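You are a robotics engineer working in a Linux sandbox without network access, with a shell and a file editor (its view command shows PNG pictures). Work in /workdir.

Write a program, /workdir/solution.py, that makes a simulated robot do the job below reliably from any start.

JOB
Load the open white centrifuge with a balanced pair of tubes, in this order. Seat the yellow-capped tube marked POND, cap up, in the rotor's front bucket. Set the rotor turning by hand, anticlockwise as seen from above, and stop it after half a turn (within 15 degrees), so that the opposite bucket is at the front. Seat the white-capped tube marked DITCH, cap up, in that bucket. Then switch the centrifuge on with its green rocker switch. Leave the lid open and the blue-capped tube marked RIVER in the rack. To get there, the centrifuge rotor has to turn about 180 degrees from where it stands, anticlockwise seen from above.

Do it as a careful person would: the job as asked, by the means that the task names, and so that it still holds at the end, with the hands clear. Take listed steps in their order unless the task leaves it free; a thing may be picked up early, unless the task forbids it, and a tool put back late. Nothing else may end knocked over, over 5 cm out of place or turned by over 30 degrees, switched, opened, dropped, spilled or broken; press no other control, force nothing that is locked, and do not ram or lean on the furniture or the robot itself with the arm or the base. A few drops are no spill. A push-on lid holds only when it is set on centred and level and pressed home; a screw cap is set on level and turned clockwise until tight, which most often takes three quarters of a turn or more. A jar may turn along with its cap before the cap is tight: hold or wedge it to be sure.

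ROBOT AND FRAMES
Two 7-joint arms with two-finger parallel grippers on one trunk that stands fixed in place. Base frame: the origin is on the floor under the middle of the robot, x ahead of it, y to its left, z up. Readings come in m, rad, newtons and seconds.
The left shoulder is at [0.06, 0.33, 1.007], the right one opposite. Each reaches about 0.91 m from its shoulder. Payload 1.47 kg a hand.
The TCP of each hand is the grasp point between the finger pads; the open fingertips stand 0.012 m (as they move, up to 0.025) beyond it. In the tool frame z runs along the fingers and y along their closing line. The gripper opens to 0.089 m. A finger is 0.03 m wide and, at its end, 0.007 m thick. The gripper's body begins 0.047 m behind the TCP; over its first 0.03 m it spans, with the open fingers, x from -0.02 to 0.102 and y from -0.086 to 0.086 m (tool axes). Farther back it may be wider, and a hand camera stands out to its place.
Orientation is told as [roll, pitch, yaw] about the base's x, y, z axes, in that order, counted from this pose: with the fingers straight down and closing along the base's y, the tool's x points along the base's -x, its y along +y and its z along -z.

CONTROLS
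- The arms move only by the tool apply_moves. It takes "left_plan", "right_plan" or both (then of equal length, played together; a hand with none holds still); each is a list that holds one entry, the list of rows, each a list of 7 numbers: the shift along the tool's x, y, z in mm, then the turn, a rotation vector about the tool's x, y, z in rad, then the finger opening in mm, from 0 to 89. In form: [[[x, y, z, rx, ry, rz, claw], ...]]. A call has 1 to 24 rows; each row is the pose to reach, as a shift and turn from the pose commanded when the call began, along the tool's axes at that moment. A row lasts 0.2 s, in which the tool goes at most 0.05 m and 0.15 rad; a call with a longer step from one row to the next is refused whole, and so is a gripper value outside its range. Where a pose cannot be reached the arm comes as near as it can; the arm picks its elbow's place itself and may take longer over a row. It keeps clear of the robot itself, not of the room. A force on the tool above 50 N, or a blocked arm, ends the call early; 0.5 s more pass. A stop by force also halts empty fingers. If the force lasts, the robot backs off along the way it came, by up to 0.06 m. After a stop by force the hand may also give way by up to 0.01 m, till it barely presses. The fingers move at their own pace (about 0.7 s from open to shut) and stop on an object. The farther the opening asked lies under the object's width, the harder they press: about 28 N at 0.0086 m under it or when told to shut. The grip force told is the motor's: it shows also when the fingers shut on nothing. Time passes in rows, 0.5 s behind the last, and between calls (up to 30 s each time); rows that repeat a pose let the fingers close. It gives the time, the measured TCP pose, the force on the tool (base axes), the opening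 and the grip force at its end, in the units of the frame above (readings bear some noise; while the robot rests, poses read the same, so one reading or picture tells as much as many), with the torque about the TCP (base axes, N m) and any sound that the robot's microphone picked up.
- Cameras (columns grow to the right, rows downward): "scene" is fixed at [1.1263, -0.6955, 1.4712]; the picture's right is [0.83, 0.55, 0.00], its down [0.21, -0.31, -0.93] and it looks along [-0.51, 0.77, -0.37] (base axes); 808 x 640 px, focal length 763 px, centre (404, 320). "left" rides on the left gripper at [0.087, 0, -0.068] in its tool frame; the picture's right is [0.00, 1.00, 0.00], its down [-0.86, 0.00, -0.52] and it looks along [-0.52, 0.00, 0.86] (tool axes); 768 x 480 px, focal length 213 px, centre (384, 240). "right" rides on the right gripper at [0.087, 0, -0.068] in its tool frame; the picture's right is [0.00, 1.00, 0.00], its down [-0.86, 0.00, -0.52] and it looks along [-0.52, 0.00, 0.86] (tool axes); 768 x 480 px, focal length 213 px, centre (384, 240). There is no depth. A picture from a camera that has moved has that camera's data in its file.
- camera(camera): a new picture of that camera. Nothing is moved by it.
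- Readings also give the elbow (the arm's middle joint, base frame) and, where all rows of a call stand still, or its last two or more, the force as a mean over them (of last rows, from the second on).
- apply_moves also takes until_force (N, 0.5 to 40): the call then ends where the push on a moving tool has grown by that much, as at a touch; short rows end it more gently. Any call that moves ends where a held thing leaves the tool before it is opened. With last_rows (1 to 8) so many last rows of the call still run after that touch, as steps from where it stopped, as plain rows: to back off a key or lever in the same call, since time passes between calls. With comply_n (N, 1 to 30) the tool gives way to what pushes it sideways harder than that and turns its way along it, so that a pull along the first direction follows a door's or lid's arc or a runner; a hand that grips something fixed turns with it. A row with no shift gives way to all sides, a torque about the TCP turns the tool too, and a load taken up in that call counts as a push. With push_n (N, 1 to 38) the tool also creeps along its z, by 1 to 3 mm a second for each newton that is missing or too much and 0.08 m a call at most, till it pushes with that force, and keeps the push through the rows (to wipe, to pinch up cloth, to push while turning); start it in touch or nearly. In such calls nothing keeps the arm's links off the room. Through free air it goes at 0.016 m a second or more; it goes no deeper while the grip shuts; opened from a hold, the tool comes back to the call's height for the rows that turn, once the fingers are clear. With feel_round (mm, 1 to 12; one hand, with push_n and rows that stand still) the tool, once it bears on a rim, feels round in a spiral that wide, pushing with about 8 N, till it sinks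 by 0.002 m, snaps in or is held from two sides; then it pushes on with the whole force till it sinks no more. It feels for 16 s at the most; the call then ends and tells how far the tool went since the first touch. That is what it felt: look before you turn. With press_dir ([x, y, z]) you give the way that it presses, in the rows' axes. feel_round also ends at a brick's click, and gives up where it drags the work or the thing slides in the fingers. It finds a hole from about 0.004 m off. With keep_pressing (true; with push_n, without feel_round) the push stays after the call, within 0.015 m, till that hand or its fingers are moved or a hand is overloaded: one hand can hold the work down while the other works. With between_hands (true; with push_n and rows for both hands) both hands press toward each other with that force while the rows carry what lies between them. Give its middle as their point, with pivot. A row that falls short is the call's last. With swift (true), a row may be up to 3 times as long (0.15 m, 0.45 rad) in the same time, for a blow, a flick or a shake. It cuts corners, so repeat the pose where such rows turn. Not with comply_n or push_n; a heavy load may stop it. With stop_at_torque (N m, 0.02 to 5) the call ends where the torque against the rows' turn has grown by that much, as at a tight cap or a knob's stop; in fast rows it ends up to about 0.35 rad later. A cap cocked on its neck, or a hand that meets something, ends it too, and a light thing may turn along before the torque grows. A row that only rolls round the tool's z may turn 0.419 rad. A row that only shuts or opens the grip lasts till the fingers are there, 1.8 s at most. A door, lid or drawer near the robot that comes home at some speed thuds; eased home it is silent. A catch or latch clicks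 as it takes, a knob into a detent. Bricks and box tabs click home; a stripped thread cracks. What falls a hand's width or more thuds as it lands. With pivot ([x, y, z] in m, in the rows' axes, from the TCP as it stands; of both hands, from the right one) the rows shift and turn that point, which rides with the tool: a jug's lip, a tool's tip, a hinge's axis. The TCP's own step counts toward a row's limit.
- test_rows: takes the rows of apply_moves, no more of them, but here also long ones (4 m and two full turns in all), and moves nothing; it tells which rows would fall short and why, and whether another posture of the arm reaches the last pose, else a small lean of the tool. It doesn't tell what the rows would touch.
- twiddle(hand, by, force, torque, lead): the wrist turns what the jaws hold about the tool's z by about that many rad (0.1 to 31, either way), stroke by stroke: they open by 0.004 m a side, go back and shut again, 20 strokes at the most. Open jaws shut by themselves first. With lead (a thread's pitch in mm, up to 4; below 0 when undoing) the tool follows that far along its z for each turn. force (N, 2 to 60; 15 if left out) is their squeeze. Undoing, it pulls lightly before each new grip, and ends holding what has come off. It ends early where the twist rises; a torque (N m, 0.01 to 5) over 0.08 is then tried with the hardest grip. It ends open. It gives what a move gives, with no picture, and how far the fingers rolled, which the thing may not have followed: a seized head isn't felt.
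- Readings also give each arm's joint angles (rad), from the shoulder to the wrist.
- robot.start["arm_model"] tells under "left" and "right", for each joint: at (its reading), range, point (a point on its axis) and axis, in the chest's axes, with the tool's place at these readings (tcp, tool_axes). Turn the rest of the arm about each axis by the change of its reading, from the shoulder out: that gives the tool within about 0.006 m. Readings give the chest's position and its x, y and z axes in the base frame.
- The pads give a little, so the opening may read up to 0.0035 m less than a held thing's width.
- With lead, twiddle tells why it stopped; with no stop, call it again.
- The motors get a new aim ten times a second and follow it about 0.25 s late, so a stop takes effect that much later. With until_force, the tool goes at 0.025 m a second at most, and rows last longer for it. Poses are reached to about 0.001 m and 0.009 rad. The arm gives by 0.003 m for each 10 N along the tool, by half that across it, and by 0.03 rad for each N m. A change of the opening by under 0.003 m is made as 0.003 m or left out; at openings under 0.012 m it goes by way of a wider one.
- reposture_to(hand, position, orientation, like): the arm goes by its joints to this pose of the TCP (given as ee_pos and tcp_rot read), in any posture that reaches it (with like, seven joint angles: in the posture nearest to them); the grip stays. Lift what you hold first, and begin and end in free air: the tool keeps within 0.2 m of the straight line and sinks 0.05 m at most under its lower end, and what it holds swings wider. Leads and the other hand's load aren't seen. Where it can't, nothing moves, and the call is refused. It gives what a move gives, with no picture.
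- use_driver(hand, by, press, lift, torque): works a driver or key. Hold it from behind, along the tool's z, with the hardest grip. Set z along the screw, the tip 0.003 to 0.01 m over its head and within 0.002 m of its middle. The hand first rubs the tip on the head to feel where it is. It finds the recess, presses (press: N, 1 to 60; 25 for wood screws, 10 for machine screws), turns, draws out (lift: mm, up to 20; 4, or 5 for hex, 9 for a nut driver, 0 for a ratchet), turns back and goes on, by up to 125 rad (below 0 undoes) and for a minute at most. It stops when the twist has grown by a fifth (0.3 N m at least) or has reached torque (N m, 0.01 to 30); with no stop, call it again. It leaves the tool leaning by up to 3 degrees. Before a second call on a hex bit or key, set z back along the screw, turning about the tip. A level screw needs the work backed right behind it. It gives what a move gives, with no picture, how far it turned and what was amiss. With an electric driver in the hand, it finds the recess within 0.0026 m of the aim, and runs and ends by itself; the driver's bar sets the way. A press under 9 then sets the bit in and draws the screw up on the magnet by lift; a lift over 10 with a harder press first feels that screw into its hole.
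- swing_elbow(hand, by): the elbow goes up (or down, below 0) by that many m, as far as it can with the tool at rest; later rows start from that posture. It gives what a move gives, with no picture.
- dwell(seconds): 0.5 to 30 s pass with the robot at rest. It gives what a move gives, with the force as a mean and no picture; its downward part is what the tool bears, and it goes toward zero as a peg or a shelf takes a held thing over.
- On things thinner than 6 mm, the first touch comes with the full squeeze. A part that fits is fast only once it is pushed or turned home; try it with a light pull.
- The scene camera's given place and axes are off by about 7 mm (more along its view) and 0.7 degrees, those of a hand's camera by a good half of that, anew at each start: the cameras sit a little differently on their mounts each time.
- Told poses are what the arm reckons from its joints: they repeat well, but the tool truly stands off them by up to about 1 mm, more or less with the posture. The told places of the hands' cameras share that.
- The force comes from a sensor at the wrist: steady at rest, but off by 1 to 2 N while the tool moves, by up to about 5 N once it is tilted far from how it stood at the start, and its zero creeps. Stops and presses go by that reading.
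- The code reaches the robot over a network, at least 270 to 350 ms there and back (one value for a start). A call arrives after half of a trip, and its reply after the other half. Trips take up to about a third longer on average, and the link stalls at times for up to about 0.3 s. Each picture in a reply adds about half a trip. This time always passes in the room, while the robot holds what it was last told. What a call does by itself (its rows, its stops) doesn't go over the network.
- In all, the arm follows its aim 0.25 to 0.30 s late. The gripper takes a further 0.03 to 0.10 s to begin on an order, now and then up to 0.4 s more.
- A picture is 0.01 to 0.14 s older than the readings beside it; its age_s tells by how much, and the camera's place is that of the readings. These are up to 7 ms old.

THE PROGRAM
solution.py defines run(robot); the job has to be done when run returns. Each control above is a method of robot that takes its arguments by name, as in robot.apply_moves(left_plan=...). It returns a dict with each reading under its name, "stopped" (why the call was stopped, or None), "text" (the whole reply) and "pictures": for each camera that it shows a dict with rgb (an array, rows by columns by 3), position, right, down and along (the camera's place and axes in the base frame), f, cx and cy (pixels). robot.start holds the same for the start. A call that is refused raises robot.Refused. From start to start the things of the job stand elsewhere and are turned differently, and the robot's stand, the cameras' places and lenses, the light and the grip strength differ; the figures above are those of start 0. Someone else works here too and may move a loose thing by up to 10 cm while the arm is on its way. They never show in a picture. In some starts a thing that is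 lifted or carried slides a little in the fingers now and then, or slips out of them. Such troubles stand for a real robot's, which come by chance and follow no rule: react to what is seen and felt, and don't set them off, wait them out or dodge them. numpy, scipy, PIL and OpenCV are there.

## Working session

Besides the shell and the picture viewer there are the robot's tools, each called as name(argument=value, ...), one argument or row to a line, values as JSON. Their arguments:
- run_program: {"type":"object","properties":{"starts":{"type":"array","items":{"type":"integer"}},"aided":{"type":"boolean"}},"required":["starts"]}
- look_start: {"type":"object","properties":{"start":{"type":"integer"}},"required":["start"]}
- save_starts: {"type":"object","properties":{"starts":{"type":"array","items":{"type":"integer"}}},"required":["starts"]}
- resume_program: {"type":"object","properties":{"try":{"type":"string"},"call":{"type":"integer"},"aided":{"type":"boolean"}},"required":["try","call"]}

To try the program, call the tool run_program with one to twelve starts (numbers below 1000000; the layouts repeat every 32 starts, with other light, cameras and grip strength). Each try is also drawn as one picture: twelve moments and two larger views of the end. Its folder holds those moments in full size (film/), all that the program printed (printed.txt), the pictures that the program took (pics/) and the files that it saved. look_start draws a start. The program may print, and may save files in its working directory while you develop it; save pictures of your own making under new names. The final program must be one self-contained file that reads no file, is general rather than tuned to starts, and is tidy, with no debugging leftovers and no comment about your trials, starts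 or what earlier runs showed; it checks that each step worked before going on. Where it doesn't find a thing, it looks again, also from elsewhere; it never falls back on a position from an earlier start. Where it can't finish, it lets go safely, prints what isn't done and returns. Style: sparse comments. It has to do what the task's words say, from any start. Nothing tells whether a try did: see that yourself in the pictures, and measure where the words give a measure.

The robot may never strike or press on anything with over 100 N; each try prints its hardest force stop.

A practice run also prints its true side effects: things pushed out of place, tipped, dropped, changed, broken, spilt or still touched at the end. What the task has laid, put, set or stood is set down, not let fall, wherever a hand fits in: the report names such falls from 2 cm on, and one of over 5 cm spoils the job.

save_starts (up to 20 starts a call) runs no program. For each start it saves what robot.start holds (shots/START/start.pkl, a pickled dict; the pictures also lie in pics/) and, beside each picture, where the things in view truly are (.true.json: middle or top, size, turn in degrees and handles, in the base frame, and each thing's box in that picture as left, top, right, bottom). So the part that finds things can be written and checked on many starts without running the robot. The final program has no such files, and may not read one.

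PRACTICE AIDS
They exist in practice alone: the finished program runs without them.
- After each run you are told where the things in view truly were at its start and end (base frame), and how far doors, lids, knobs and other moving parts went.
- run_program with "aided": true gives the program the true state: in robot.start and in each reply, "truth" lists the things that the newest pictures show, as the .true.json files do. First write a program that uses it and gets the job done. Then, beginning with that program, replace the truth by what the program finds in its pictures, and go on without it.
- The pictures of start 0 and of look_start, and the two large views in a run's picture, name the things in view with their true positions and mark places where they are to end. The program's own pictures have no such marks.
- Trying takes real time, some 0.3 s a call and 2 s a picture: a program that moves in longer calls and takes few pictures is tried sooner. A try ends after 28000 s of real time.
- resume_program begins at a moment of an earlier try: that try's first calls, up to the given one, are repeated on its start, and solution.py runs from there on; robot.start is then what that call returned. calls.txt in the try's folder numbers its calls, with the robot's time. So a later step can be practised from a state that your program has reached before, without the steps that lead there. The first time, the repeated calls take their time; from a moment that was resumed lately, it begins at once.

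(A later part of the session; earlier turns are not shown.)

View /tmp/m1.png

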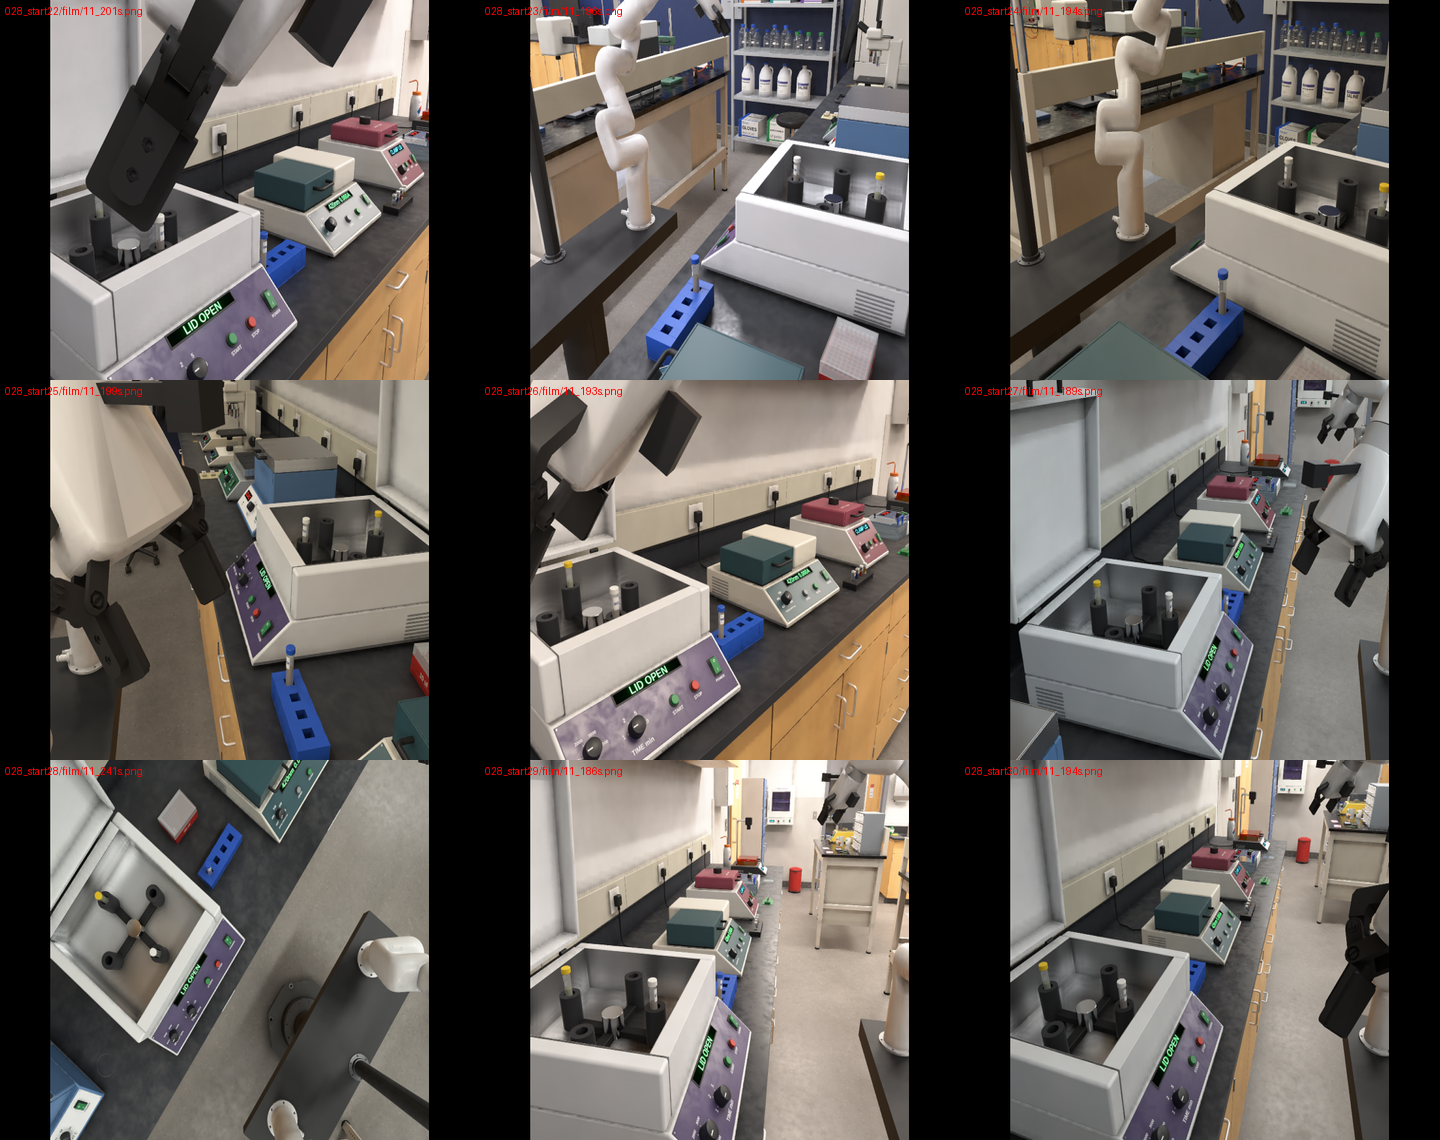

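run_program(
  starts=[96,97,98,99,100,101,103,104,105,111,112,113],
)

```text
start 96: the program ran to its end; ended at 195 s after 89 calls; force stops 0; side effects: none; picture: runs/029_start96/film.png
truly, at the start (base frame, m): centrifuge tube middle [0.64, -0.138, 0.973], turned -90.0 degrees; centrifuge rotor middle [0.89, 0.22, 1.041], turned to 0.0 degrees (shut 0.0, open 180.0); centrifuge tube middle [0.64, -0.222, 0.973], turned -90.0 degrees; centrifuge back bucket top [1.0, 0.22, 1.02], turned -90.0 degrees; centrifuge power switch middle [0.626, 0.055, 0.975], turned to -7.0 degrees (shut -7.0, open 7.0); centrifuge tube middle [0.64, -0.096, 0.973], turned -90.0 degrees; tube rack middle [0.64, -0.159, 0.935], turned -90.0 degrees; centrifuge stop button middle [0.618, 0.13, 0.968], slid to -0.0 (shut 0.0, open 0.004); centrifuge start button middle [0.618, 0.19, 0.968], slid to -0.0 (shut 0.0, open 0.004)
truly, at the end (base frame, m): centrifuge tube middle [1.0, 0.218, 1.079], turned 90.0 degrees; centrifuge front bucket top [1.0, 0.218, 1.02], turned 89.0 degrees; centrifuge rotor middle [0.89, 0.22, 1.041], turned to 179.2 degrees (shut 0.0, open 180.0); centrifuge tube middle [0.781, 0.221, 1.079], turned -74.0 degrees; centrifuge power switch middle [0.626, 0.055, 0.975], turned to 7.0 degrees (shut -7.0, open 7.0)
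truly, parts that move: centrifuge rotor turns from 0 (shut) to 180 (open) degrees: 0 at the start, 0 to 179.2 on the way, 179.2 at the end; centrifuge power switch turns from -7 (shut) to 7 (open) degrees: -7 at the start, -7 to 7 on the way, 7 at the end; centrifuge stop button slides from 0 (shut) to 4 (open) mm: -0 at the start, -0 to -0 on the way, -0 at the end; centrifuge start button slides from 0 (shut) to 4 (open) mm: -0 at the start, -0 to -0 on the way, -0 at the end; centrifuge speed dial turns from 0 (shut) to 180 (open) degrees: 0 at the start, 0 to 0 on the way, 0 at the end; centrifuge time dial turns from 0 (shut) to 180 (open) degrees: 0 at the start, 0 to 0 on the way, 0 at the end; centrifuge lid turns from 0 (shut) to 85 (open) degrees: 85 at the start, 85 to 85 on the way, 85 at the end; photometer wavelength dial turns from 0 (shut) to 240 (open) degrees: 0 at the start, 0 to 0 on the way, 0 at the end
Done.

start 97: the program ran to its end; ended at 192 s after 88 calls; force stops 0; side effects: none; picture: runs/029_start97/film.png
truly, at the start (base frame, m): centrifuge tube middle [0.649, -0.109, 0.973], turned -90.0 degrees; centrifuge rotor middle [0.84, 0.22, 1.041], turned to 0.0 degrees (shut 0.0, open 180.0); centrifuge tube middle [0.649, -0.193, 0.973], turned -90.0 degrees; centrifuge power switch middle [0.576, 0.055, 0.975], turned to -7.0 degrees (shut -7.0, open 7.0); centrifuge stop button middle [0.568, 0.13, 0.968], slid to -0.0 (shut 0.0, open 0.004); centrifuge start button middle [0.568, 0.19, 0.968], slid to -0.0 (shut 0.0, open 0.004); centrifuge time dial middle [0.562, 0.29, 0.972], turned to 0.0 degrees (shut 0.0, open 180.0); centrifuge tube middle [0.649, -0.067, 0.973], turned -90.0 degrees; tube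 rack middle [0.649, -0.13, 0.935], turned -90.0 degrees; centrifuge speed dial middle [0.57, 0.38, 0.978], turned to 0.0 degrees (shut 0.0, open 180.0); photometer wavelength dial middle [0.643, -0.355, 0.975], turned to 0.0 degrees (shut 0.0, open 240.0)
truly, at the end (base frame, m): centrifuge tube middle [0.95, 0.217, 1.079], turned 89.0 degrees; centrifuge front bucket top [0.95, 0.218, 1.02], turned 89.0 degrees; centrifuge rotor middle [0.84, 0.22, 1.041], turned to 178.8 degrees (shut 0.0, open 180.0); centrifuge tube middle [0.73, 0.224, 1.079], turned -79.0 degrees; centrifuge power switch middle [0.576, 0.055, 0.975], turned to 7.0 degrees (shut -7.0, open 7.0)
truly, parts that move: centrifuge rotor turns from 0 (shut) to 180 (open) degrees: 0 at the start, -0.4 to 178.8 on the way, 178.8 at the end; centrifuge power switch turns from -7 (shut) to 7 (open) degrees: -7 at the start, -7 to 7 on the way, 7 at the end; centrifuge stop button slides from 0 (shut) to 4 (open) mm: -0 at the start, -0 to -0 on the way, -0 at the end; centrifuge start button slides from 0 (shut) to 4 (open) mm: -0 at the start, -0 to -0 on the way, -0 at the end; centrifuge time dial turns from 0 (shut) to 180 (open) degrees: 0 at the start, 0 to 0 on the way, 0 at the end; centrifuge speed dial turns from 0 (shut) to 180 (open) degrees: 0 at the start, 0 to 0 on the way, 0 at the end; photometer wavelength dial turns from 0 (shut) to 240 (open) degrees: 0 at the start, 0 to 0 on the way, 0 at the end; centrifuge lid turns from 0 (shut) to 85 (open) degrees: 85 at the start, 85 to 85 on the way, 85 at the end
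Done.

start 98: the program ran to its end; ended at 192 s after 89 calls; force stops 0; side effects: none; picture: runs/029_start98/film.png
truly, at the start (base frame, m): centrifuge tube middle [0.598, -0.109, 0.973], turned -90.0 degrees; centrifuge front bucket top [0.78, 0.22, 1.02], turned -90.0 degrees; centrifuge rotor middle [0.89, 0.22, 1.041], turned to 0.0 degrees (shut 0.0, open 180.0); centrifuge tube middle [0.598, -0.193, 0.973], turned -90.0 degrees; centrifuge back bucket top [1.0, 0.22, 1.02], turned -90.0 degrees; centrifuge power switch middle [0.626, 0.055, 0.975], turned to -7.0 degrees (shut -7.0, open 7.0); photometer read button middle [0.685, -0.53, 0.961], slid to -0.0 (shut 0.0, open 0.004); photometer power switch middle [0.696, -0.62, 0.97], turned to 7.0 degrees (shut -7.0, open 7.0); cuvette middle [0.64, -0.746, 0.939], turned -90.0 degrees; photometer zero button middle [0.685, -0.46, 0.961], slid to -0.0 (shut 0.0, open 0.004); cuvette middle [0.64, -0.782, 0.939], turned -90.0 degrees; centrifuge stop button middle [0.618, 0.13, 0.968], slid to -0.0 (shut 0.0, open 0.004); centrifuge start button middle [0.618, 0.19, 0.968], slid to -0.0 (shut 0.0, open 0.004); cuvette middle [0.64, -0.818, 0.939], turned -90.0 degrees
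truly, at the end (base frame, m): centrifuge tube middle [0.999, 0.22, 1.079], turned 91.0 degrees; centrifuge front bucket top [1.0, 0.22, 1.02], turned 90.0 degrees; centrifuge rotor middle [0.89, 0.22, 1.041], turned to 180.0 degrees (shut 0.0, open 180.0); centrifuge tube middle [0.781, 0.219, 1.079], turned -88.0 degrees; centrifuge back bucket top [0.78, 0.22, 1.02], turned 90.0 degrees; centrifuge power switch middle [0.626, 0.055, 0.975], turned to 7.0 degrees (shut -7.0, open 7.0)
truly, parts that move: centrifuge rotor turns from 0 (shut) to 180 (open) degrees: 0 at the start, 0 to 180 on the way, 180 at the end; centrifuge power switch turns from -7 (shut) to 7 (open) degrees: -7 at the start, -7 to 7 on the way, 7 at the end; photometer read button slides from 0 (shut) to 4 (open) mm: -0 at the start, -0 to -0 on the way, -0 at the end; photometer power switch turns from -7 (shut) to 7 (open) degrees: 7 at the start, 7 to 7 on the way, 7 at the end; photometer zero button slides from 0 (shut) to 4 (open) mm: -0 at the start, -0 to -0 on the way, -0 at the end; centrifuge stop button slides from 0 (shut) to 4 (open) mm: -0 at the start, -0 to -0 on the way, -0 at the end; centrifuge start button slides from 0 (shut) to 4 (open) mm: -0 at the start, -0 to -0 on the way, -0 at the end; centrifuge speed dial turns from 0 (shut) to 180 (open) degrees: 0 at the start, 0 to 0 on the way, 0 at the end
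Done.

start 99: the program ran to its end; ended at 195 s after 87 calls; force stops 0; side effects: none; picture: runs/029_start99/film.png
truly, at the start (base frame, m): centrifuge tube middle [0.59, -0.101, 0.973], turned -90.0 degrees; centrifuge rotor middle [0.84, 0.27, 1.041], turned to 0.0 degrees (shut 0.0, open 180.0); centrifuge tube middle [0.59, -0.185, 0.973], turned -90.0 degrees; centrifuge back bucket top [0.95, 0.27, 1.02], turned -90.0 degrees; centrifuge power switch middle [0.576, 0.105, 0.975], turned to -7.0 degrees (shut -7.0, open 7.0); centrifuge tube middle [0.59, -0.059, 0.973], turned -90.0 degrees; centrifuge start button middle [0.568, 0.24, 0.968], slid to -0.0 (shut 0.0, open 0.004); centrifuge stop button middle [0.568, 0.18, 0.968], slid to -0.0 (shut 0.0, open 0.004); centrifuge time dial middle [0.562, 0.34, 0.972], turned to 0.0 degrees (shut 0.0, open 180.0); tube rack middle [0.59, -0.122, 0.935], turned -90.0 degrees; centrifuge speed dial middle [0.57, 0.43, 0.978], turned to 0.0 degrees (shut 0.0, open 180.0)
truly, at the end (base frame, m): centrifuge tube middle [0.95, 0.266, 1.079], turned 89.0 degrees; centrifuge front bucket top [0.95, 0.267, 1.02], turned 88.0 degrees; centrifuge rotor middle [0.84, 0.27, 1.041], turned to 178.5 degrees (shut 0.0, open 180.0); centrifuge tube middle [0.73, 0.274, 1.079], turned -90.0 degrees; centrifuge power switch middle [0.576, 0.105, 0.975], turned to 7.0 degrees (shut -7.0, open 7.0)
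truly, parts that move: centrifuge rotor turns from 0 (shut) to 180 (open) degrees: 0 at the start, -0.9 to 178.6 on the way, 178.5 at the end; centrifuge power switch turns from -7 (shut) to 7 (open) degrees: -7 at the start, -7 to 7 on the way, 7 at the end; centrifuge start button slides from 0 (shut) to 4 (open) mm: -0 at the start, -0 to -0 on the way, -0 at the end; centrifuge stop button slides from 0 (shut) to 4 (open) mm: -0 at the start, -0 to -0 on the way, -0 at the end; centrifuge time dial turns from 0 (shut) to 180 (open) degrees: 0 at the start, 0 to 0 on the way, 0 at the end; centrifuge speed dial turns from 0 (shut) to 180 (open) degrees: 0 at the start, 0 to 0 on the way, 0 at the end; photometer wavelength dial turns from 0 (shut) to 240 (open) degrees: 0 at the start, 0 to 0 on the way, 0 at the end; centrifuge lid turns from 0 (shut) to 85 (open) degrees: 85 at the start, 85 to 85 on the way, 85 at the end
Done.

start 100: the program ran to its end; ended at 189 s after 92 calls; force stops 0; side effects: none; picture: runs/029_start100/film.png
truly, at the start (base frame, m): centrifuge tube middle [0.769, -0.059, 0.973], turned -90.0 degrees; centrifuge rotor middle [0.84, 0.27, 1.041], turned to 0.0 degrees (shut 0.0, open 180.0); centrifuge tube middle [0.769, -0.143, 0.973], turned -90.0 degrees; centrifuge back bucket top [0.95, 0.27, 1.02], turned -90.0 degrees; centrifuge power switch middle [0.576, 0.105, 0.975], turned to -7.0 degrees (shut -7.0, open 7.0)
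truly, at the end (base frame, m): centrifuge tube middle [0.95, 0.268, 1.079], turned 108.0 degrees; centrifuge front bucket top [0.95, 0.269, 1.02], turned 90.0 degrees; centrifuge rotor middle [0.84, 0.27, 1.041], turned to 179.6 degrees (shut 0.0, open 180.0); centrifuge tube middle [0.73, 0.27, 1.079], turned -64.0 degrees; centrifuge power switch middle [0.576, 0.105, 0.975], turned to 7.0 degrees (shut -7.0, open 7.0)
truly, parts that move: centrifuge rotor turns from 0 (shut) to 180 (open) degrees: 0 at the start, 0 to 179.6 on the way, 179.6 at the end; centrifuge power switch turns from -7 (shut) to 7 (open) degrees: -7 at the start, -7 to 7 on the way, 7 at the end; centrifuge time dial turns from 0 (shut) to 180 (open) degrees: 0 at the start, 0 to 0 on the way, 0 at the end; centrifuge speed dial turns from 0 (shut) to 180 (open) degrees: 0 at the start, 0 to 0 on the way, 0 at the end; centrifuge start button slides from 0 (shut) to 4 (open) mm: -0 at the start, -0 to -0 on the way, -0 at the end; photometer wavelength dial turns from 0 (shut) to 240 (open) degrees: 0 at the start, 0 to 0 on the way, 0 at the end; centrifuge stop button slides from 0 (shut) to 4 (open) mm: -0 at the start, -0 to -0 on the way, -0 at the end; centrifuge lid turns from 0 (shut) to 85 (open) degrees: 85 at the start, 85 to 85 on the way, 85 at the end
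Done.

start 101: the program ran to its end; ended at 203 s after 90 calls; force stops 0; side effects: none; picture: runs/029_start101/film.png
truly, at the start (base frame, m): centrifuge tube middle [0.323, -0.406, 0.973], turned -135.0 degrees; centrifuge front bucket top [0.707, -0.325, 1.02], turned -135.0 degrees; centrifuge rotor middle [0.785, -0.403, 1.041], turned to 0.0 degrees (shut 0.0, open 180.0); centrifuge tube middle [0.264, -0.466, 0.973], turned -135.0 degrees; centrifuge back bucket top [0.863, -0.48, 1.02], turned -135.0 degrees; centrifuge power switch middle [0.482, -0.333, 0.975], turned to -7.0 degrees (shut -7.0, open 7.0); centrifuge tube middle [0.353, -0.377, 0.973], turned -135.0 degrees; centrifuge stop button middle [0.529, -0.274, 0.968], slid to -0.0 (shut 0.0, open 0.004); centrifuge start button middle [0.572, -0.232, 0.968], slid to -0.0 (shut 0.0, open 0.004); tube rack middle [0.308, -0.421, 0.935], turned -135.0 degrees; centrifuge time dial middle [0.638, -0.157, 0.972], turned to 0.0 degrees (shut 0.0, open 180.0)
truly, at the end (base frame, m): centrifuge tube middle [0.861, -0.479, 1.079], turned 7.0 degrees; centrifuge front bucket top [0.863, -0.481, 1.02], turned 45.0 degrees; centrifuge rotor middle [0.785, -0.403, 1.041], turned to 180.0 degrees (shut 0.0, open 180.0); centrifuge tube middle [0.707, -0.324, 1.079], turned -80.0 degrees; centrifuge back bucket top [0.707, -0.325, 1.02], turned 45.0 degrees; centrifuge power switch middle [0.481, -0.333, 0.975], turned to 7.0 degrees (shut -7.0, open 7.0); photometer lid middle [0.319, -0.815, 1.049], turned to -0.0 degrees (shut 0.0, open 100.0); photometer wavelength dial middle [0.239, -0.67, 0.975], turned to 0.0 degrees (shut 0.0, open 240.0); centrifuge tube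 middle [0.353, -0.377, 0.973], turned -135.0 degrees
truly, parts that move: centrifuge rotor turns from 0 (shut) to 180 (open) degrees: 0 at the start, 0 to 180 on the way, 180 at the end; centrifuge power switch turns from -7 (shut) to 7 (open) degrees: -7 at the start, -7 to 7 on the way, 7 at the end; centrifuge stop button slides from 0 (shut) to 4 (open) mm: -0 at the start, -0 to -0 on the way, -0 at the end; centrifuge start button slides from 0 (shut) to 4 (open) mm: -0 at the start, -0 to -0 on the way, -0 at the end; centrifuge time dial turns from 0 (shut) to 180 (open) degrees: 0 at the start, 0 to 0 on the way, 0 at the end; centrifuge speed dial turns from 0 (shut) to 180 (open) degrees: 0 at the start, 0 to 0 on the way, 0 at the end; centrifuge lid turns from 0 (shut) to 85 (open) degrees: 85 at the start, 85 to 85 on the way, 85 at the end; photometer wavelength dial turns from 0 (shut) to 240 (open) degrees: 0 at the start, 0 to 0 on the way, 0 at the end
Done.

start 103: the program ran to its end; ended at 181 s after 88 calls; force stops 0; side effects: none; picture: runs/029_start103/film.png
truly, at the start (base frame, m): centrifuge tube middle [0.484, 0.259, 0.973], turned -45.0 degrees; centrifuge front bucket top [0.396, 0.636, 1.02], turned -45.0 degrees; centrifuge rotor middle [0.474, 0.714, 1.041], turned to 0.0 degrees (shut 0.0, open 180.0); centrifuge tube middle [0.543, 0.199, 0.973], turned -45.0 degrees; centrifuge back bucket top [0.552, 0.792, 1.02], turned -45.0 degrees; centrifuge power switch middle [0.404, 0.411, 0.975], turned to -7.0 degrees (shut -7.0, open 7.0); centrifuge tube middle [0.454, 0.288, 0.973], turned -45.0 degrees; tube rack middle [0.499, 0.244, 0.935], turned -45.0 degrees; centrifuge stop button middle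 [0.345, 0.458, 0.968], slid to -0.0 (shut 0.0, open 0.004); centrifuge start button middle [0.303, 0.501, 0.968], slid to -0.0 (shut 0.0, open 0.004)
truly, at the end (base frame, m): centrifuge tube middle [0.552, 0.792, 1.079], turned 136.0 degrees; centrifuge front bucket top [0.552, 0.792, 1.02], turned 135.0 degrees; centrifuge rotor middle [0.474, 0.714, 1.041], turned to 180.0 degrees (shut 0.0, open 180.0); centrifuge tube middle [0.396, 0.636, 1.079], turned -44.0 degrees; centrifuge back bucket top [0.396, 0.636, 1.02], turned 135.0 degrees; centrifuge power switch middle [0.404, 0.41, 0.975], turned to 7.0 degrees (shut -7.0, open 7.0); centrifuge start button middle [0.303, 0.501, 0.968], slid to -0.0 (shut 0.0, open 0.004); centrifuge time dial middle [0.228, 0.567, 0.972], turned to 0.0 degrees (shut 0.0, open 180.0); centrifuge stop button middle [0.345, 0.458, 0.968], slid to -0.0 (shut 0.0, open 0.004); centrifuge lid middle [0.644, 0.884, 1.323], turned to 85.0 degrees (shut 0.0, open 85.0); centrifuge speed dial middle [0.17, 0.636, 0.978], turned to 0.0 degrees (shut 0.0, open 180.0)
truly, parts that move: centrifuge rotor turns from 0 (shut) to 180 (open) degrees: 0 at the start, 0 to 180 on the way, 180 at the end; centrifuge power switch turns from -7 (shut) to 7 (open) degrees: -7 at the start, -7 to 7 on the way, 7 at the end; centrifuge stop button slides from 0 (shut) to 4 (open) mm: -0 at the start, -0 to -0 on the way, -0 at the end; centrifuge start button slides from 0 (shut) to 4 (open) mm: -0 at the start, -0 to -0 on the way, -0 at the end; centrifuge time dial turns from 0 (shut) to 180 (open) degrees: 0 at the start, 0 to 0 on the way, 0 at the end; centrifuge speed dial turns from 0 (shut) to 180 (open) degrees: 0 at the start, 0 to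 0 on the way, 0 at the end; centrifuge lid turns from 0 (shut) to 85 (open) degrees: 85 at the start, 85 to 85 on the way, 85 at the end; photometer wavelength dial turns from 0 (shut) to 240 (open) degrees: 0 at the start, 0 to 0 on the way, 0 at the end
Done.

start 104: the program ran to its end; ended at 241 s after 109 calls; force stops 0; side effects: none; picture: runs/029_start104/film.png
truly, at the start (base frame, m): centrifuge tube middle [0.777, -0.109, 0.973], turned -90.0 degrees; centrifuge rotor middle [0.84, 0.22, 1.041], turned to 0.0 degrees (shut 0.0, open 180.0); centrifuge tube middle [0.777, -0.193, 0.973], turned -90.0 degrees; centrifuge back bucket top [0.95, 0.22, 1.02], turned -90.0 degrees; centrifuge power switch middle [0.576, 0.055, 0.975], turned to -7.0 degrees (shut -7.0, open 7.0); photometer power switch middle [0.646, -0.62, 0.97], turned to 7.0 degrees (shut -7.0, open 7.0); photometer read button middle [0.635, -0.53, 0.961], slid to -0.0 (shut 0.0, open 0.004); cuvette middle [0.59, -0.746, 0.939], turned -90.0 degrees; photometer zero button middle [0.635, -0.46, 0.961], slid to -0.0 (shut 0.0, open 0.004); cuvette middle [0.59, -0.782, 0.939], turned -90.0 degrees; cuvette middle [0.59, -0.818, 0.939], turned -90.0 degrees; cuvette rack middle [0.59, -0.8, 0.921], turned -90.0 degrees; photometer wavelength dial middle [0.643, -0.355, 0.975], turned to 0.0 degrees (shut 0.0, open 240.0); cuvette middle [0.59, -0.854, 0.939], turned -90.0 degrees
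truly, at the end (base frame, m): centrifuge tube middle [0.949, 0.219, 1.079], turned 94.0 degrees; centrifuge front bucket top [0.95, 0.219, 1.02], turned 89.0 degrees; centrifuge rotor middle [0.84, 0.22, 1.041], turned to 179.5 degrees (shut 0.0, open 180.0); centrifuge tube middle [0.73, 0.221, 1.079], turned 55.0 degrees; centrifuge power switch middle [0.576, 0.055, 0.975], turned to 7.0 degrees (shut -7.0, open 7.0)
truly, parts that move: centrifuge rotor turns from 0 (shut) to 180 (open) degrees: 0 at the start, 0 to 179.5 on the way, 179.5 at the end; centrifuge power switch turns from -7 (shut) to 7 (open) degrees: -7 at the start, -7 to 7 on the way, 7 at the end; photometer power switch turns from -7 (shut) to 7 (open) degrees: 7 at the start, 7 to 7 on the way, 7 at the end; photometer read button slides from 0 (shut) to 4 (open) mm: -0 at the start, -0 to -0 on the way, -0 at the end; photometer zero button slides from 0 (shut) to 4 (open) mm: -0 at the start, -0 to -0 on the way, -0 at the end; photometer wavelength dial turns from 0 (shut) to 240 (open) degrees: 0 at the start, 0 to 0 on the way, 0 at the end; centrifuge speed dial turns from 0 (shut) to 180 (open) degrees: 0 at the start, 0 to 0 on the way, 0 at the end; centrifuge time dial turns from 0 (shut) to 180 (open) degrees: 0 at the start, 0 to 0 on the way, 0 at the end
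Done.

start 105: the program ran to its end; ended at 198 s after 92 calls; force stops 0; side effects: none; picture: runs/029_start105/film.png
truly, at the start (base frame, m): centrifuge tube middle [0.745, -0.109, 0.973], turned -90.0 degrees; centrifuge rotor middle [0.89, 0.22, 1.041], turned to 0.0 degrees (shut 0.0, open 180.0); centrifuge tube middle [0.745, -0.193, 0.973], turned -90.0 degrees; centrifuge back bucket top [1.0, 0.22, 1.02], turned -90.0 degrees; centrifuge power switch middle [0.626, 0.055, 0.975], turned to -7.0 degrees (shut -7.0, open 7.0); photometer read button middle [0.685, -0.53, 0.961], slid to -0.0 (shut 0.0, open 0.004); photometer power switch middle [0.696, -0.62, 0.97], turned to 7.0 degrees (shut -7.0, open 7.0); cuvette middle [0.64, -0.746, 0.939], turned -90.0 degrees; photometer zero button middle [0.685, -0.46, 0.961], slid to -0.0 (shut 0.0, open 0.004); cuvette middle [0.64, -0.782, 0.939], turned -90.0 degrees; centrifuge stop button middle [0.618, 0.13, 0.968], slid to -0.0 (shut 0.0, open 0.004); centrifuge start button middle [0.618, 0.19, 0.968], slid to -0.0 (shut 0.0, open 0.004); cuvette middle [0.64, -0.818, 0.939], turned -90.0 degrees
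truly, at the end (base frame, m): centrifuge tube middle [1.0, 0.22, 1.079], turned 87.0 degrees; centrifuge front bucket top [1.0, 0.219, 1.02], turned 89.0 degrees; centrifuge rotor middle [0.89, 0.22, 1.041], turned to 179.3 degrees (shut 0.0, open 180.0); centrifuge tube middle [0.781, 0.22, 1.079], turned -59.0 degrees; centrifuge power switch middle [0.626, 0.055, 0.975], turned to 7.0 degrees (shut -7.0, open 7.0)
truly, parts that move: centrifuge rotor turns from 0 (shut) to 180 (open) degrees: 0 at the start, 0 to 179.3 on the way, 179.3 at the end; centrifuge power switch turns from -7 (shut) to 7 (open) degrees: -7 at the start, -7 to 7 on the way, 7 at the end; photometer read button slides from 0 (shut) to 4 (open) mm: -0 at the start, -0 to -0 on the way, -0 at the end; photometer power switch turns from -7 (shut) to 7 (open) degrees: 7 at the start, 7 to 7 on the way, 7 at the end; photometer zero button slides from 0 (shut) to 4 (open) mm: -0 at the start, -0 to -0 on the way, -0 at the end; centrifuge stop button slides from 0 (shut) to 4 (open) mm: -0 at the start, -0 to -0 on the way, -0 at the end; centrifuge start button slides from 0 (shut) to 4 (open) mm: -0 at the start, -0 to -0 on the way, -0 at the end; centrifuge speed dial turns from 0 (shut) to 180 (open) degrees: 0 at the start, 0 to 0 on the way, 0 at the end
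Done.

start 111: the program ran to its end; ended at 292 s after 133 calls; force stops 0; side effects: none; picture: runs/029_start111/film.png
truly, at the start (base frame, m): centrifuge tube middle [0.775, -0.159, 0.973], turned -90.0 degrees; centrifuge rotor middle [0.89, 0.17, 1.041], turned to 0.0 degrees (shut 0.0, open 180.0); centrifuge tube middle [0.775, -0.243, 0.973], turned -90.0 degrees; centrifuge back bucket top [1.0, 0.17, 1.02], turned -90.0 degrees; centrifuge power switch middle [0.626, 0.005, 0.975], turned to -7.0 degrees (shut -7.0, open 7.0); centrifuge stop button middle [0.618, 0.08, 0.968], slid to -0.0 (shut 0.0, open 0.004)
truly, at the end (base frame, m): centrifuge front bucket top [1.0, 0.168, 1.02], turned 89.0 degrees; centrifuge rotor middle [0.89, 0.17, 1.041], turned to 179.2 degrees (shut 0.0, open 180.0); centrifuge tube middle [0.779, 0.172, 1.079], turned 55.0 degrees; centrifuge power switch middle [0.626, 0.005, 0.975], turned to 7.0 degrees (shut -7.0, open 7.0)
truly, parts that move: centrifuge rotor turns from 0 (shut) to 180 (open) degrees: 0 at the start, -0.1 to 179.2 on the way, 179.2 at the end; centrifuge power switch turns from -7 (shut) to 7 (open) degrees: -7 at the start, -7 to 7 on the way, 7 at the end; centrifuge stop button slides from 0 (shut) to 4 (open) mm: -0 at the start, -0 to -0 on the way, -0 at the end; centrifuge speed dial turns from 0 (shut) to 180 (open) degrees: 0 at the start, 0 to 0 on the way, 0 at the end; centrifuge time dial turns from 0 (shut) to 180 (open) degrees: 0 at the start, 0 to 0 on the way, 0 at the end; centrifuge start button slides from 0 (shut) to 4 (open) mm: -0 at the start, -0 to -0 on the way, -0 at the end; centrifuge lid turns from 0 (shut) to 85 (open) degrees: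 85 at the start, 85 to 85 on the way, 85 at the end; photometer wavelength dial turns from 0 (shut) to 240 (open) degrees: 0 at the start, 0 to 0 on the way, 0 at the end
Done.

start 112: the program ran to its end; ended at 288 s after 130 calls; force stops 1, the hardest at 50 N; side effects: none; picture: runs/029_start112/film.png
truly, at the start (base frame, m): centrifuge tube middle [0.775, -0.159, 0.973], turned -90.0 degrees; centrifuge rotor middle [0.84, 0.17, 1.041], turned to 0.0 degrees (shut 0.0, open 180.0); centrifuge tube middle [0.775, -0.243, 0.973], turned -90.0 degrees; centrifuge back bucket top [0.95, 0.17, 1.02], turned -90.0 degrees; centrifuge power switch middle [0.576, 0.005, 0.975], turned to -7.0 degrees (shut -7.0, open 7.0); centrifuge start button middle [0.568, 0.14, 0.968], slid to -0.0 (shut 0.0, open 0.004); centrifuge time dial middle [0.562, 0.24, 0.972], turned to 0.0 degrees (shut 0.0, open 180.0); centrifuge stop button middle [0.568, 0.08, 0.968], slid to -0.0 (shut 0.0, open 0.004); centrifuge speed dial middle [0.57, 0.33, 0.978], turned to 0.0 degrees (shut 0.0, open 180.0)
truly, at the end (base frame, m): centrifuge tube middle [0.949, 0.168, 1.079], turned -125.0 degrees; centrifuge front bucket top [0.95, 0.169, 1.02], turned 90.0 degrees; centrifuge rotor middle [0.84, 0.17, 1.041], turned to 179.6 degrees (shut 0.0, open 180.0); centrifuge tube middle [0.732, 0.172, 1.079], turned 56.0 degrees; centrifuge power switch middle [0.576, 0.005, 0.975], turned to 7.0 degrees (shut -7.0, open 7.0)
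truly, parts that move: centrifuge rotor turns from 0 (shut) to 180 (open) degrees: 0 at the start, 0 to 179.6 on the way, 179.6 at the end; centrifuge power switch turns from -7 (shut) to 7 (open) degrees: -7 at the start, -7 to 7 on the way, 7 at the end; centrifuge start button slides from 0 (shut) to 4 (open) mm: -0 at the start, -0 to -0 on the way, -0 at the end; centrifuge time dial turns from 0 (shut) to 180 (open) degrees: 0 at the start, 0 to 0 on the way, 0 at the end; centrifuge stop button slides from 0 (shut) to 4 (open) mm: -0 at the start, -0 to -0 on the way, -0 at the end; centrifuge speed dial turns from 0 (shut) to 180 (open) degrees: 0 at the start, 0 to 0 on the way, 0 at the end; photometer wavelength dial turns from 0 (shut) to 240 (open) degrees: 0 at the start, 0 to 0 on the way, 0 at the end; centrifuge lid turns from 0 (shut) to 85 (open) degrees: 85 at the start, 85 to 85 on the way, 85 at the end
Done.

start 113: the program ran to its end; ended at 193 s after 88 calls; force stops 0; side effects: none; picture: runs/029_start113/film.png
truly, at the start (base frame, m): centrifuge tube middle [0.768, -0.109, 0.973], turned -90.0 degrees; centrifuge rotor middle [0.89, 0.22, 1.041], turned to 0.0 degrees (shut 0.0, open 180.0); centrifuge tube middle [0.768, -0.193, 0.973], turned -90.0 degrees; centrifuge power switch middle [0.626, 0.055, 0.975], turned to -7.0 degrees (shut -7.0, open 7.0)
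truly, at the end (base frame, m): centrifuge tube middle [1.001, 0.218, 1.079], turned 95.0 degrees; centrifuge front bucket top [1.0, 0.219, 1.02], turned 89.0 degrees; centrifuge rotor middle [0.89, 0.22, 1.041], turned to 179.2 degrees (shut 0.0, open 180.0); centrifuge tube middle [0.78, 0.222, 1.079], turned -62.0 degrees; centrifuge power switch middle [0.626, 0.055, 0.975], turned to 7.0 degrees (shut -7.0, open 7.0)
truly, parts that move: centrifuge rotor turns from 0 (shut) to 180 (open) degrees: 0 at the start, 0 to 179.2 on the way, 179.2 at the end; centrifuge power switch turns from -7 (shut) to 7 (open) degrees: -7 at the start, -7 to 7 on the way, 7 at the end; centrifuge speed dial turns from 0 (shut) to 180 (open) degrees: 0 at the start, 0 to 0 on the way, 0 at the end; centrifuge time dial turns from 0 (shut) to 180 (open) degrees: 0 at the start, 0 to 0 on the way, 0 at the end; centrifuge start button slides from 0 (shut) to 4 (open) mm: -0 at the start, -0 to -0 on the way, -0 at the end; centrifuge stop button slides from 0 (shut) to 4 (open) mm: -0 at the start, -0 to -0 on the way, -0 at the end; centrifuge lid turns from 0 (shut) to 85 (open) degrees: 85 at the start, 85 to 85 on the way, 85 at the end; photometer wavelength dial turns from 0 (shut) to 240 (open) degrees: 0 at the start, 0 to 0 on the way, 0 at the end
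Done.
```

```bash
cd /workdir/runs; tail -16 029_start112/calls.txt; python3 - <<'P'
from PIL import Image, ImageDraw
import glob
M=Image.new('RGB',(4*400,4*300))
runs=sorted(glob.glob('029_start*'),key=lambda r:int(r.split('start')[1]))+['028_start22']
for i,r in enumerate(runs):
    f=sorted(glob.glob(r+'/pics/*.png'))[-3]
    im=Image.open(f).convert('RGB').crop((224,50,544,290)).resize((400,300),Image.LANCZOS); ImageDraw.Draw(im).text((5,5),f,fill=(255,0,0))
    M.paste(im,(i%4*400,i//4*300))
M.save('/tmp/m1.png')
P
cat 028*/printed.txt 029*/printed.txt | sort | uniq -c
```

```text
115 259.0 s apply_moves
116 259.4 s camera
117 262.6 s apply_moves
118 262.9 s camera
119 265.2 s apply_moves
120 267.9 s apply_moves
121 270.1 s apply_moves
122 272.4 s apply_moves
123 274.6 s apply_moves
124 276.9 s apply_moves
125 279.6 s apply_moves
126 280.9 s apply_moves
127 282.2 s apply_moves
128 282.5 s camera
129 284.1 s apply_moves
130 288.2 s apply_moves
     21 Done.
```

View /tmp/m1.png

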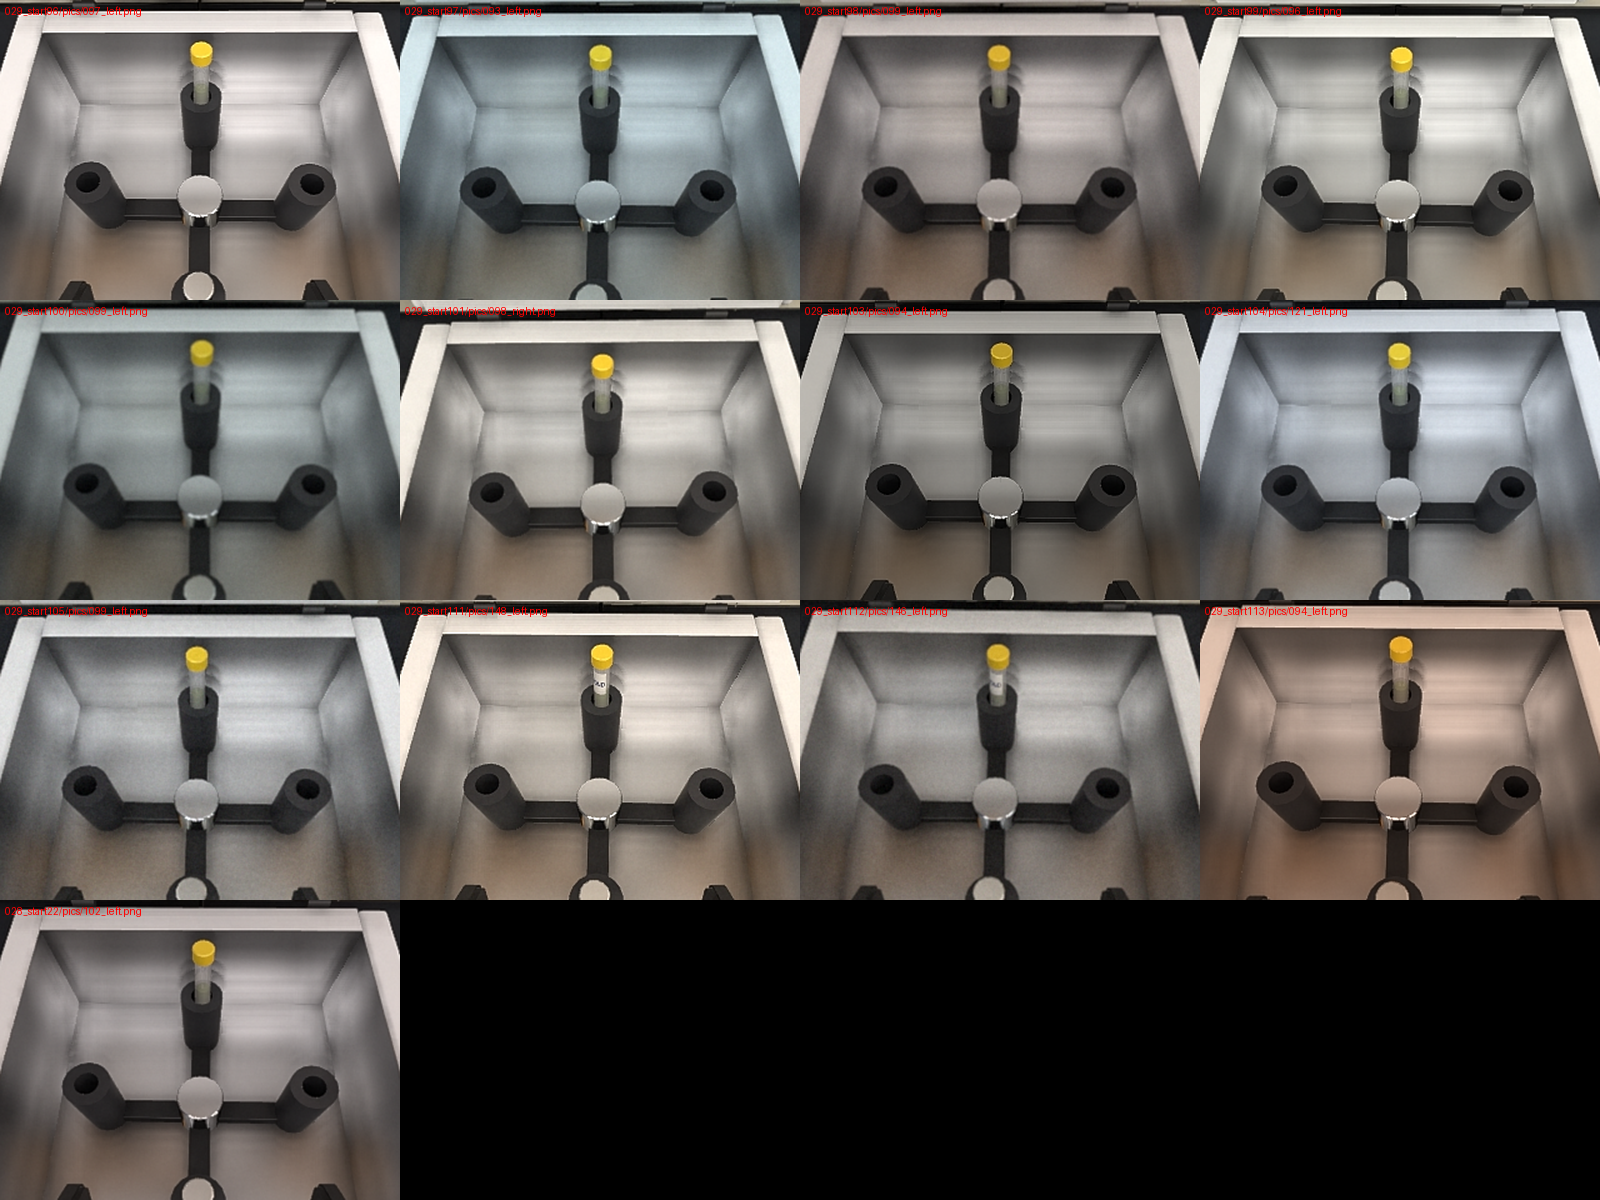

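```bash
cd /workdir; cp solution.py dev/final_solution.py; cat > solution.py <<'P'
def run(robot):
    r = robot.start
    print(r.get("stopped"), r.get("heard"), r["left_ee_pos"], r["left_grip_width"])
P
cd runs; python3 - <<'P'
from PIL import Image, ImageDraw
import glob,json,numpy as np
runs=sorted(glob.glob('028_start*')+glob.glob('029_start*'),key=lambda r:int(r.split('start')[1]))
tiles=[]
for r in runs:
    fs=sorted(glob.glob(r+'/pics/*.png'))
    P=[]
    for f in fs:
        j=json.load(open(f[:-4]+'.json'))
        key=[k for k in j if 'pos' in k][0]
        P.append(j[key])
    P=np.array(P)
    # the pre-release pictures are the ones just before the 1st and the last survey views
    idx=[i for i in range(1,len(fs)-1) if np.linalg.norm(P[i+1]-P[-3])<0.003 and 0.03<np.linalg.norm(P[i]-P[-3])<0.2 and P[i,2]<P[-3,2]-0.03]
    for i in idx:
        im=Image.open(fs[i-1]).convert('RGB').crop((324,150,444,400)).resize((108,225),Image.LANCZOS); ImageDraw.Draw(im).text((2,2),r.split('start')[1]+':'+fs[i-1].split('/')[-1][:3],fill=(255,0,0)); tiles.append(im)
M=Image.new('RGB',(14*108,((len(tiles)+13)//14)*225))
for i,t in enumerate(tiles): M.paste(t,(i%14*108,i//14*225))
M.save('/tmp/m1.png'); print(len(tiles))
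P
```

```text
42
```

resume_program(
  try="028_start25",
  call=84,
)

```text
start 25: the program ran to its end; ended at 189 s after 0 calls; force stops 1, the hardest at 50 N; side effects: none; picture: runs/030_start25/film.png
truly, at the start (base frame, m): centrifuge tube middle [0.59, -0.194, 0.973], turned -90.0 degrees; centrifuge rotor middle [0.84, 0.17, 1.041], turned to 0.0 degrees (shut 0.0, open 180.0); centrifuge tube middle [0.59, -0.278, 0.973], turned -90.0 degrees; centrifuge back bucket top [0.95, 0.17, 1.02], turned -90.0 degrees; centrifuge power switch middle [0.576, 0.005, 0.975], turned to -7.0 degrees (shut -7.0, open 7.0); centrifuge tube middle [0.59, -0.152, 0.973], turned -90.0 degrees; centrifuge start button middle [0.568, 0.14, 0.968], slid to -0.0 (shut 0.0, open 0.004); centrifuge stop button middle [0.568, 0.08, 0.968], slid to -0.0 (shut 0.0, open 0.004); centrifuge time dial middle [0.562, 0.24, 0.972], turned to 0.0 degrees (shut 0.0, open 180.0)
truly, at the end (base frame, m): centrifuge tube middle [0.949, 0.17, 1.079], turned 91.0 degrees; centrifuge front bucket top [0.95, 0.17, 1.02], turned 90.0 degrees; centrifuge rotor middle [0.84, 0.17, 1.041], turned to 179.8 degrees (shut 0.0, open 180.0); centrifuge tube middle [0.731, 0.171, 1.079], turned -68.0 degrees; centrifuge power switch middle [0.576, 0.005, 0.975], turned to 7.0 degrees (shut -7.0, open 7.0); centrifuge stop button middle [0.568, 0.08, 0.968], slid to -0.0 (shut 0.0, open 0.004); centrifuge start button middle [0.568, 0.14, 0.968], slid to -0.0 (shut 0.0, open 0.004); centrifuge tube middle [0.59, -0.152, 0.973], turned -90.0 degrees; tube rack middle [0.59, -0.215, 0.935], turned -90.0 degrees; centrifuge time dial middle [0.562, 0.24, 0.972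], turned to 0.0 degrees (shut 0.0, open 180.0); centrifuge speed dial middle [0.57, 0.33, 0.978], turned to 0.0 degrees (shut 0.0, open 180.0); centrifuge bench top drawer middle [0.721, 0.15, 0.753], slid to 0.0 (shut 0.0, open 0.4); photometer wavelength dial middle [0.643, -0.405, 0.975], turned to 0.0 degrees (shut 0.0, open 240.0); tip box lid middle [0.95, -0.18, 0.962], turned -95.0 degrees; pipette tip box middle [0.95, -0.18, 0.936], turned -95.0 degrees
truly, parts that move: centrifuge rotor turns from 0 (shut) to 180 (open) degrees: 0 at the start, 0 to 179.8 on the way, 179.8 at the end; centrifuge power switch turns from -7 (shut) to 7 (open) degrees: -7 at the start, -7 to 7 on the way, 7 at the end; centrifuge start button slides from 0 (shut) to 4 (open) mm: -0 at the start, -0 to -0 on the way, -0 at the end; centrifuge stop button slides from 0 (shut) to 4 (open) mm: -0 at the start, -0 to -0 on the way, -0 at the end; centrifuge time dial turns from 0 (shut) to 180 (open) degrees: 0 at the start, 0 to 0 on the way, 0 at the end; centrifuge speed dial turns from 0 (shut) to 180 (open) degrees: 0 at the start, 0 to 0 on the way, 0 at the end; photometer wavelength dial turns from 0 (shut) to 240 (open) degrees: 0 at the start, 0 to 0 on the way, 0 at the end; centrifuge lid turns from 0 (shut) to 85 (open) degrees: 85 at the start, 85 to 85 on the way, 85 at the end
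stopped in row 6 (left hand): the force on the tool passed its limit at 50 N (the readings are from after the stop); the commanded pose is now the measured one click [0.5555, 0.0054, 0.9963] 0.0
```

resume_program(
  try="029_start112",
  call=125,
)

```text
start 112: the program ran to its end; ended at 280 s after 0 calls; force stops 1, the hardest at 50 N; side effects: centrifuge switch is still touched; picture: runs/031_start112/film.png
truly, at the start (base frame, m): centrifuge tube middle [0.775, -0.159, 0.973], turned -90.0 degrees; centrifuge rotor middle [0.84, 0.17, 1.041], turned to 0.0 degrees (shut 0.0, open 180.0); centrifuge tube middle [0.775, -0.243, 0.973], turned -90.0 degrees; centrifuge back bucket top [0.95, 0.17, 1.02], turned -90.0 degrees; centrifuge power switch middle [0.576, 0.005, 0.975], turned to -7.0 degrees (shut -7.0, open 7.0); centrifuge start button middle [0.568, 0.14, 0.968], slid to -0.0 (shut 0.0, open 0.004); centrifuge time dial middle [0.562, 0.24, 0.972], turned to 0.0 degrees (shut 0.0, open 180.0); centrifuge stop button middle [0.568, 0.08, 0.968], slid to -0.0 (shut 0.0, open 0.004); centrifuge speed dial middle [0.57, 0.33, 0.978], turned to 0.0 degrees (shut 0.0, open 180.0)
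truly, at the end (base frame, m): centrifuge tube middle [0.949, 0.168, 1.079], turned -125.0 degrees; centrifuge rotor middle [0.84, 0.17, 1.041], turned to 179.6 degrees (shut 0.0, open 180.0); centrifuge tube middle [0.732, 0.172, 1.079], turned 56.0 degrees; centrifuge power switch middle [0.576, 0.005, 0.975], turned to 7.0 degrees (shut -7.0, open 7.0); centrifuge stop button middle [0.568, 0.08, 0.968], slid to -0.0 (shut 0.0, open 0.004); centrifuge start button middle [0.568, 0.14, 0.968], slid to -0.0 (shut 0.0, open 0.004); centrifuge time dial middle [0.562, 0.24, 0.972], turned to 0.0 degrees (shut 0.0, open 180.0); centrifuge tube middle [0.775, -0.117, 0.973], turned -90.0 degrees; tube rack middle [0.775, -0.18, 0.935], turned -90.0 degrees; centrifuge speed dial middle [0.57, 0.33, 0.978], turned to 0.0 degrees (shut 0.0, open 180.0); centrifuge bench top drawer middle [0.721, 0.15, 0.753], slid to 0.0 (shut 0.0, open 0.4); photometer wavelength dial middle [0.643, -0.405, 0.975], turned to 0.0 degrees (shut 0.0, open 240.0); tip box lid middle [0.95, -0.18, 0.962], turned -95.0 degrees; pipette tip box middle [0.95, -0.18, 0.936], turned -95.0 degrees
truly, parts that move: centrifuge rotor turns from 0 (shut) to 180 (open) degrees: 0 at the start, 0 to 179.6 on the way, 179.6 at the end; centrifuge power switch turns from -7 (shut) to 7 (open) degrees: -7 at the start, -7 to 7 on the way, 7 at the end; centrifuge start button slides from 0 (shut) to 4 (open) mm: -0 at the start, -0 to -0 on the way, -0 at the end; centrifuge time dial turns from 0 (shut) to 180 (open) degrees: 0 at the start, 0 to 0 on the way, 0 at the end; centrifuge stop button slides from 0 (shut) to 4 (open) mm: -0 at the start, -0 to -0 on the way, -0 at the end; centrifuge speed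 dial turns from 0 (shut) to 180 (open) degrees: 0 at the start, 0 to 0 on the way, 0 at the end; photometer wavelength dial turns from 0 (shut) to 240 (open) degrees: 0 at the start, 0 to 0 on the way, 0 at the end; centrifuge lid turns from 0 (shut) to 85 (open) degrees: 85 at the start, 85 to 85 on the way, 85 at the end
stopped in row 7 (left hand): the force on the tool passed its limit at 50 N (the readings are from after the stop); the commanded pose is now the measured one click [0.5562, 0.0046, 0.9964] 0.0
```

```bash
cd /workdir; cp dev/final_solution.py solution.py; md5sum solution.py
```

```text
d6a04a96d341951c3d6cc2c46e9c3067  solution.py
```

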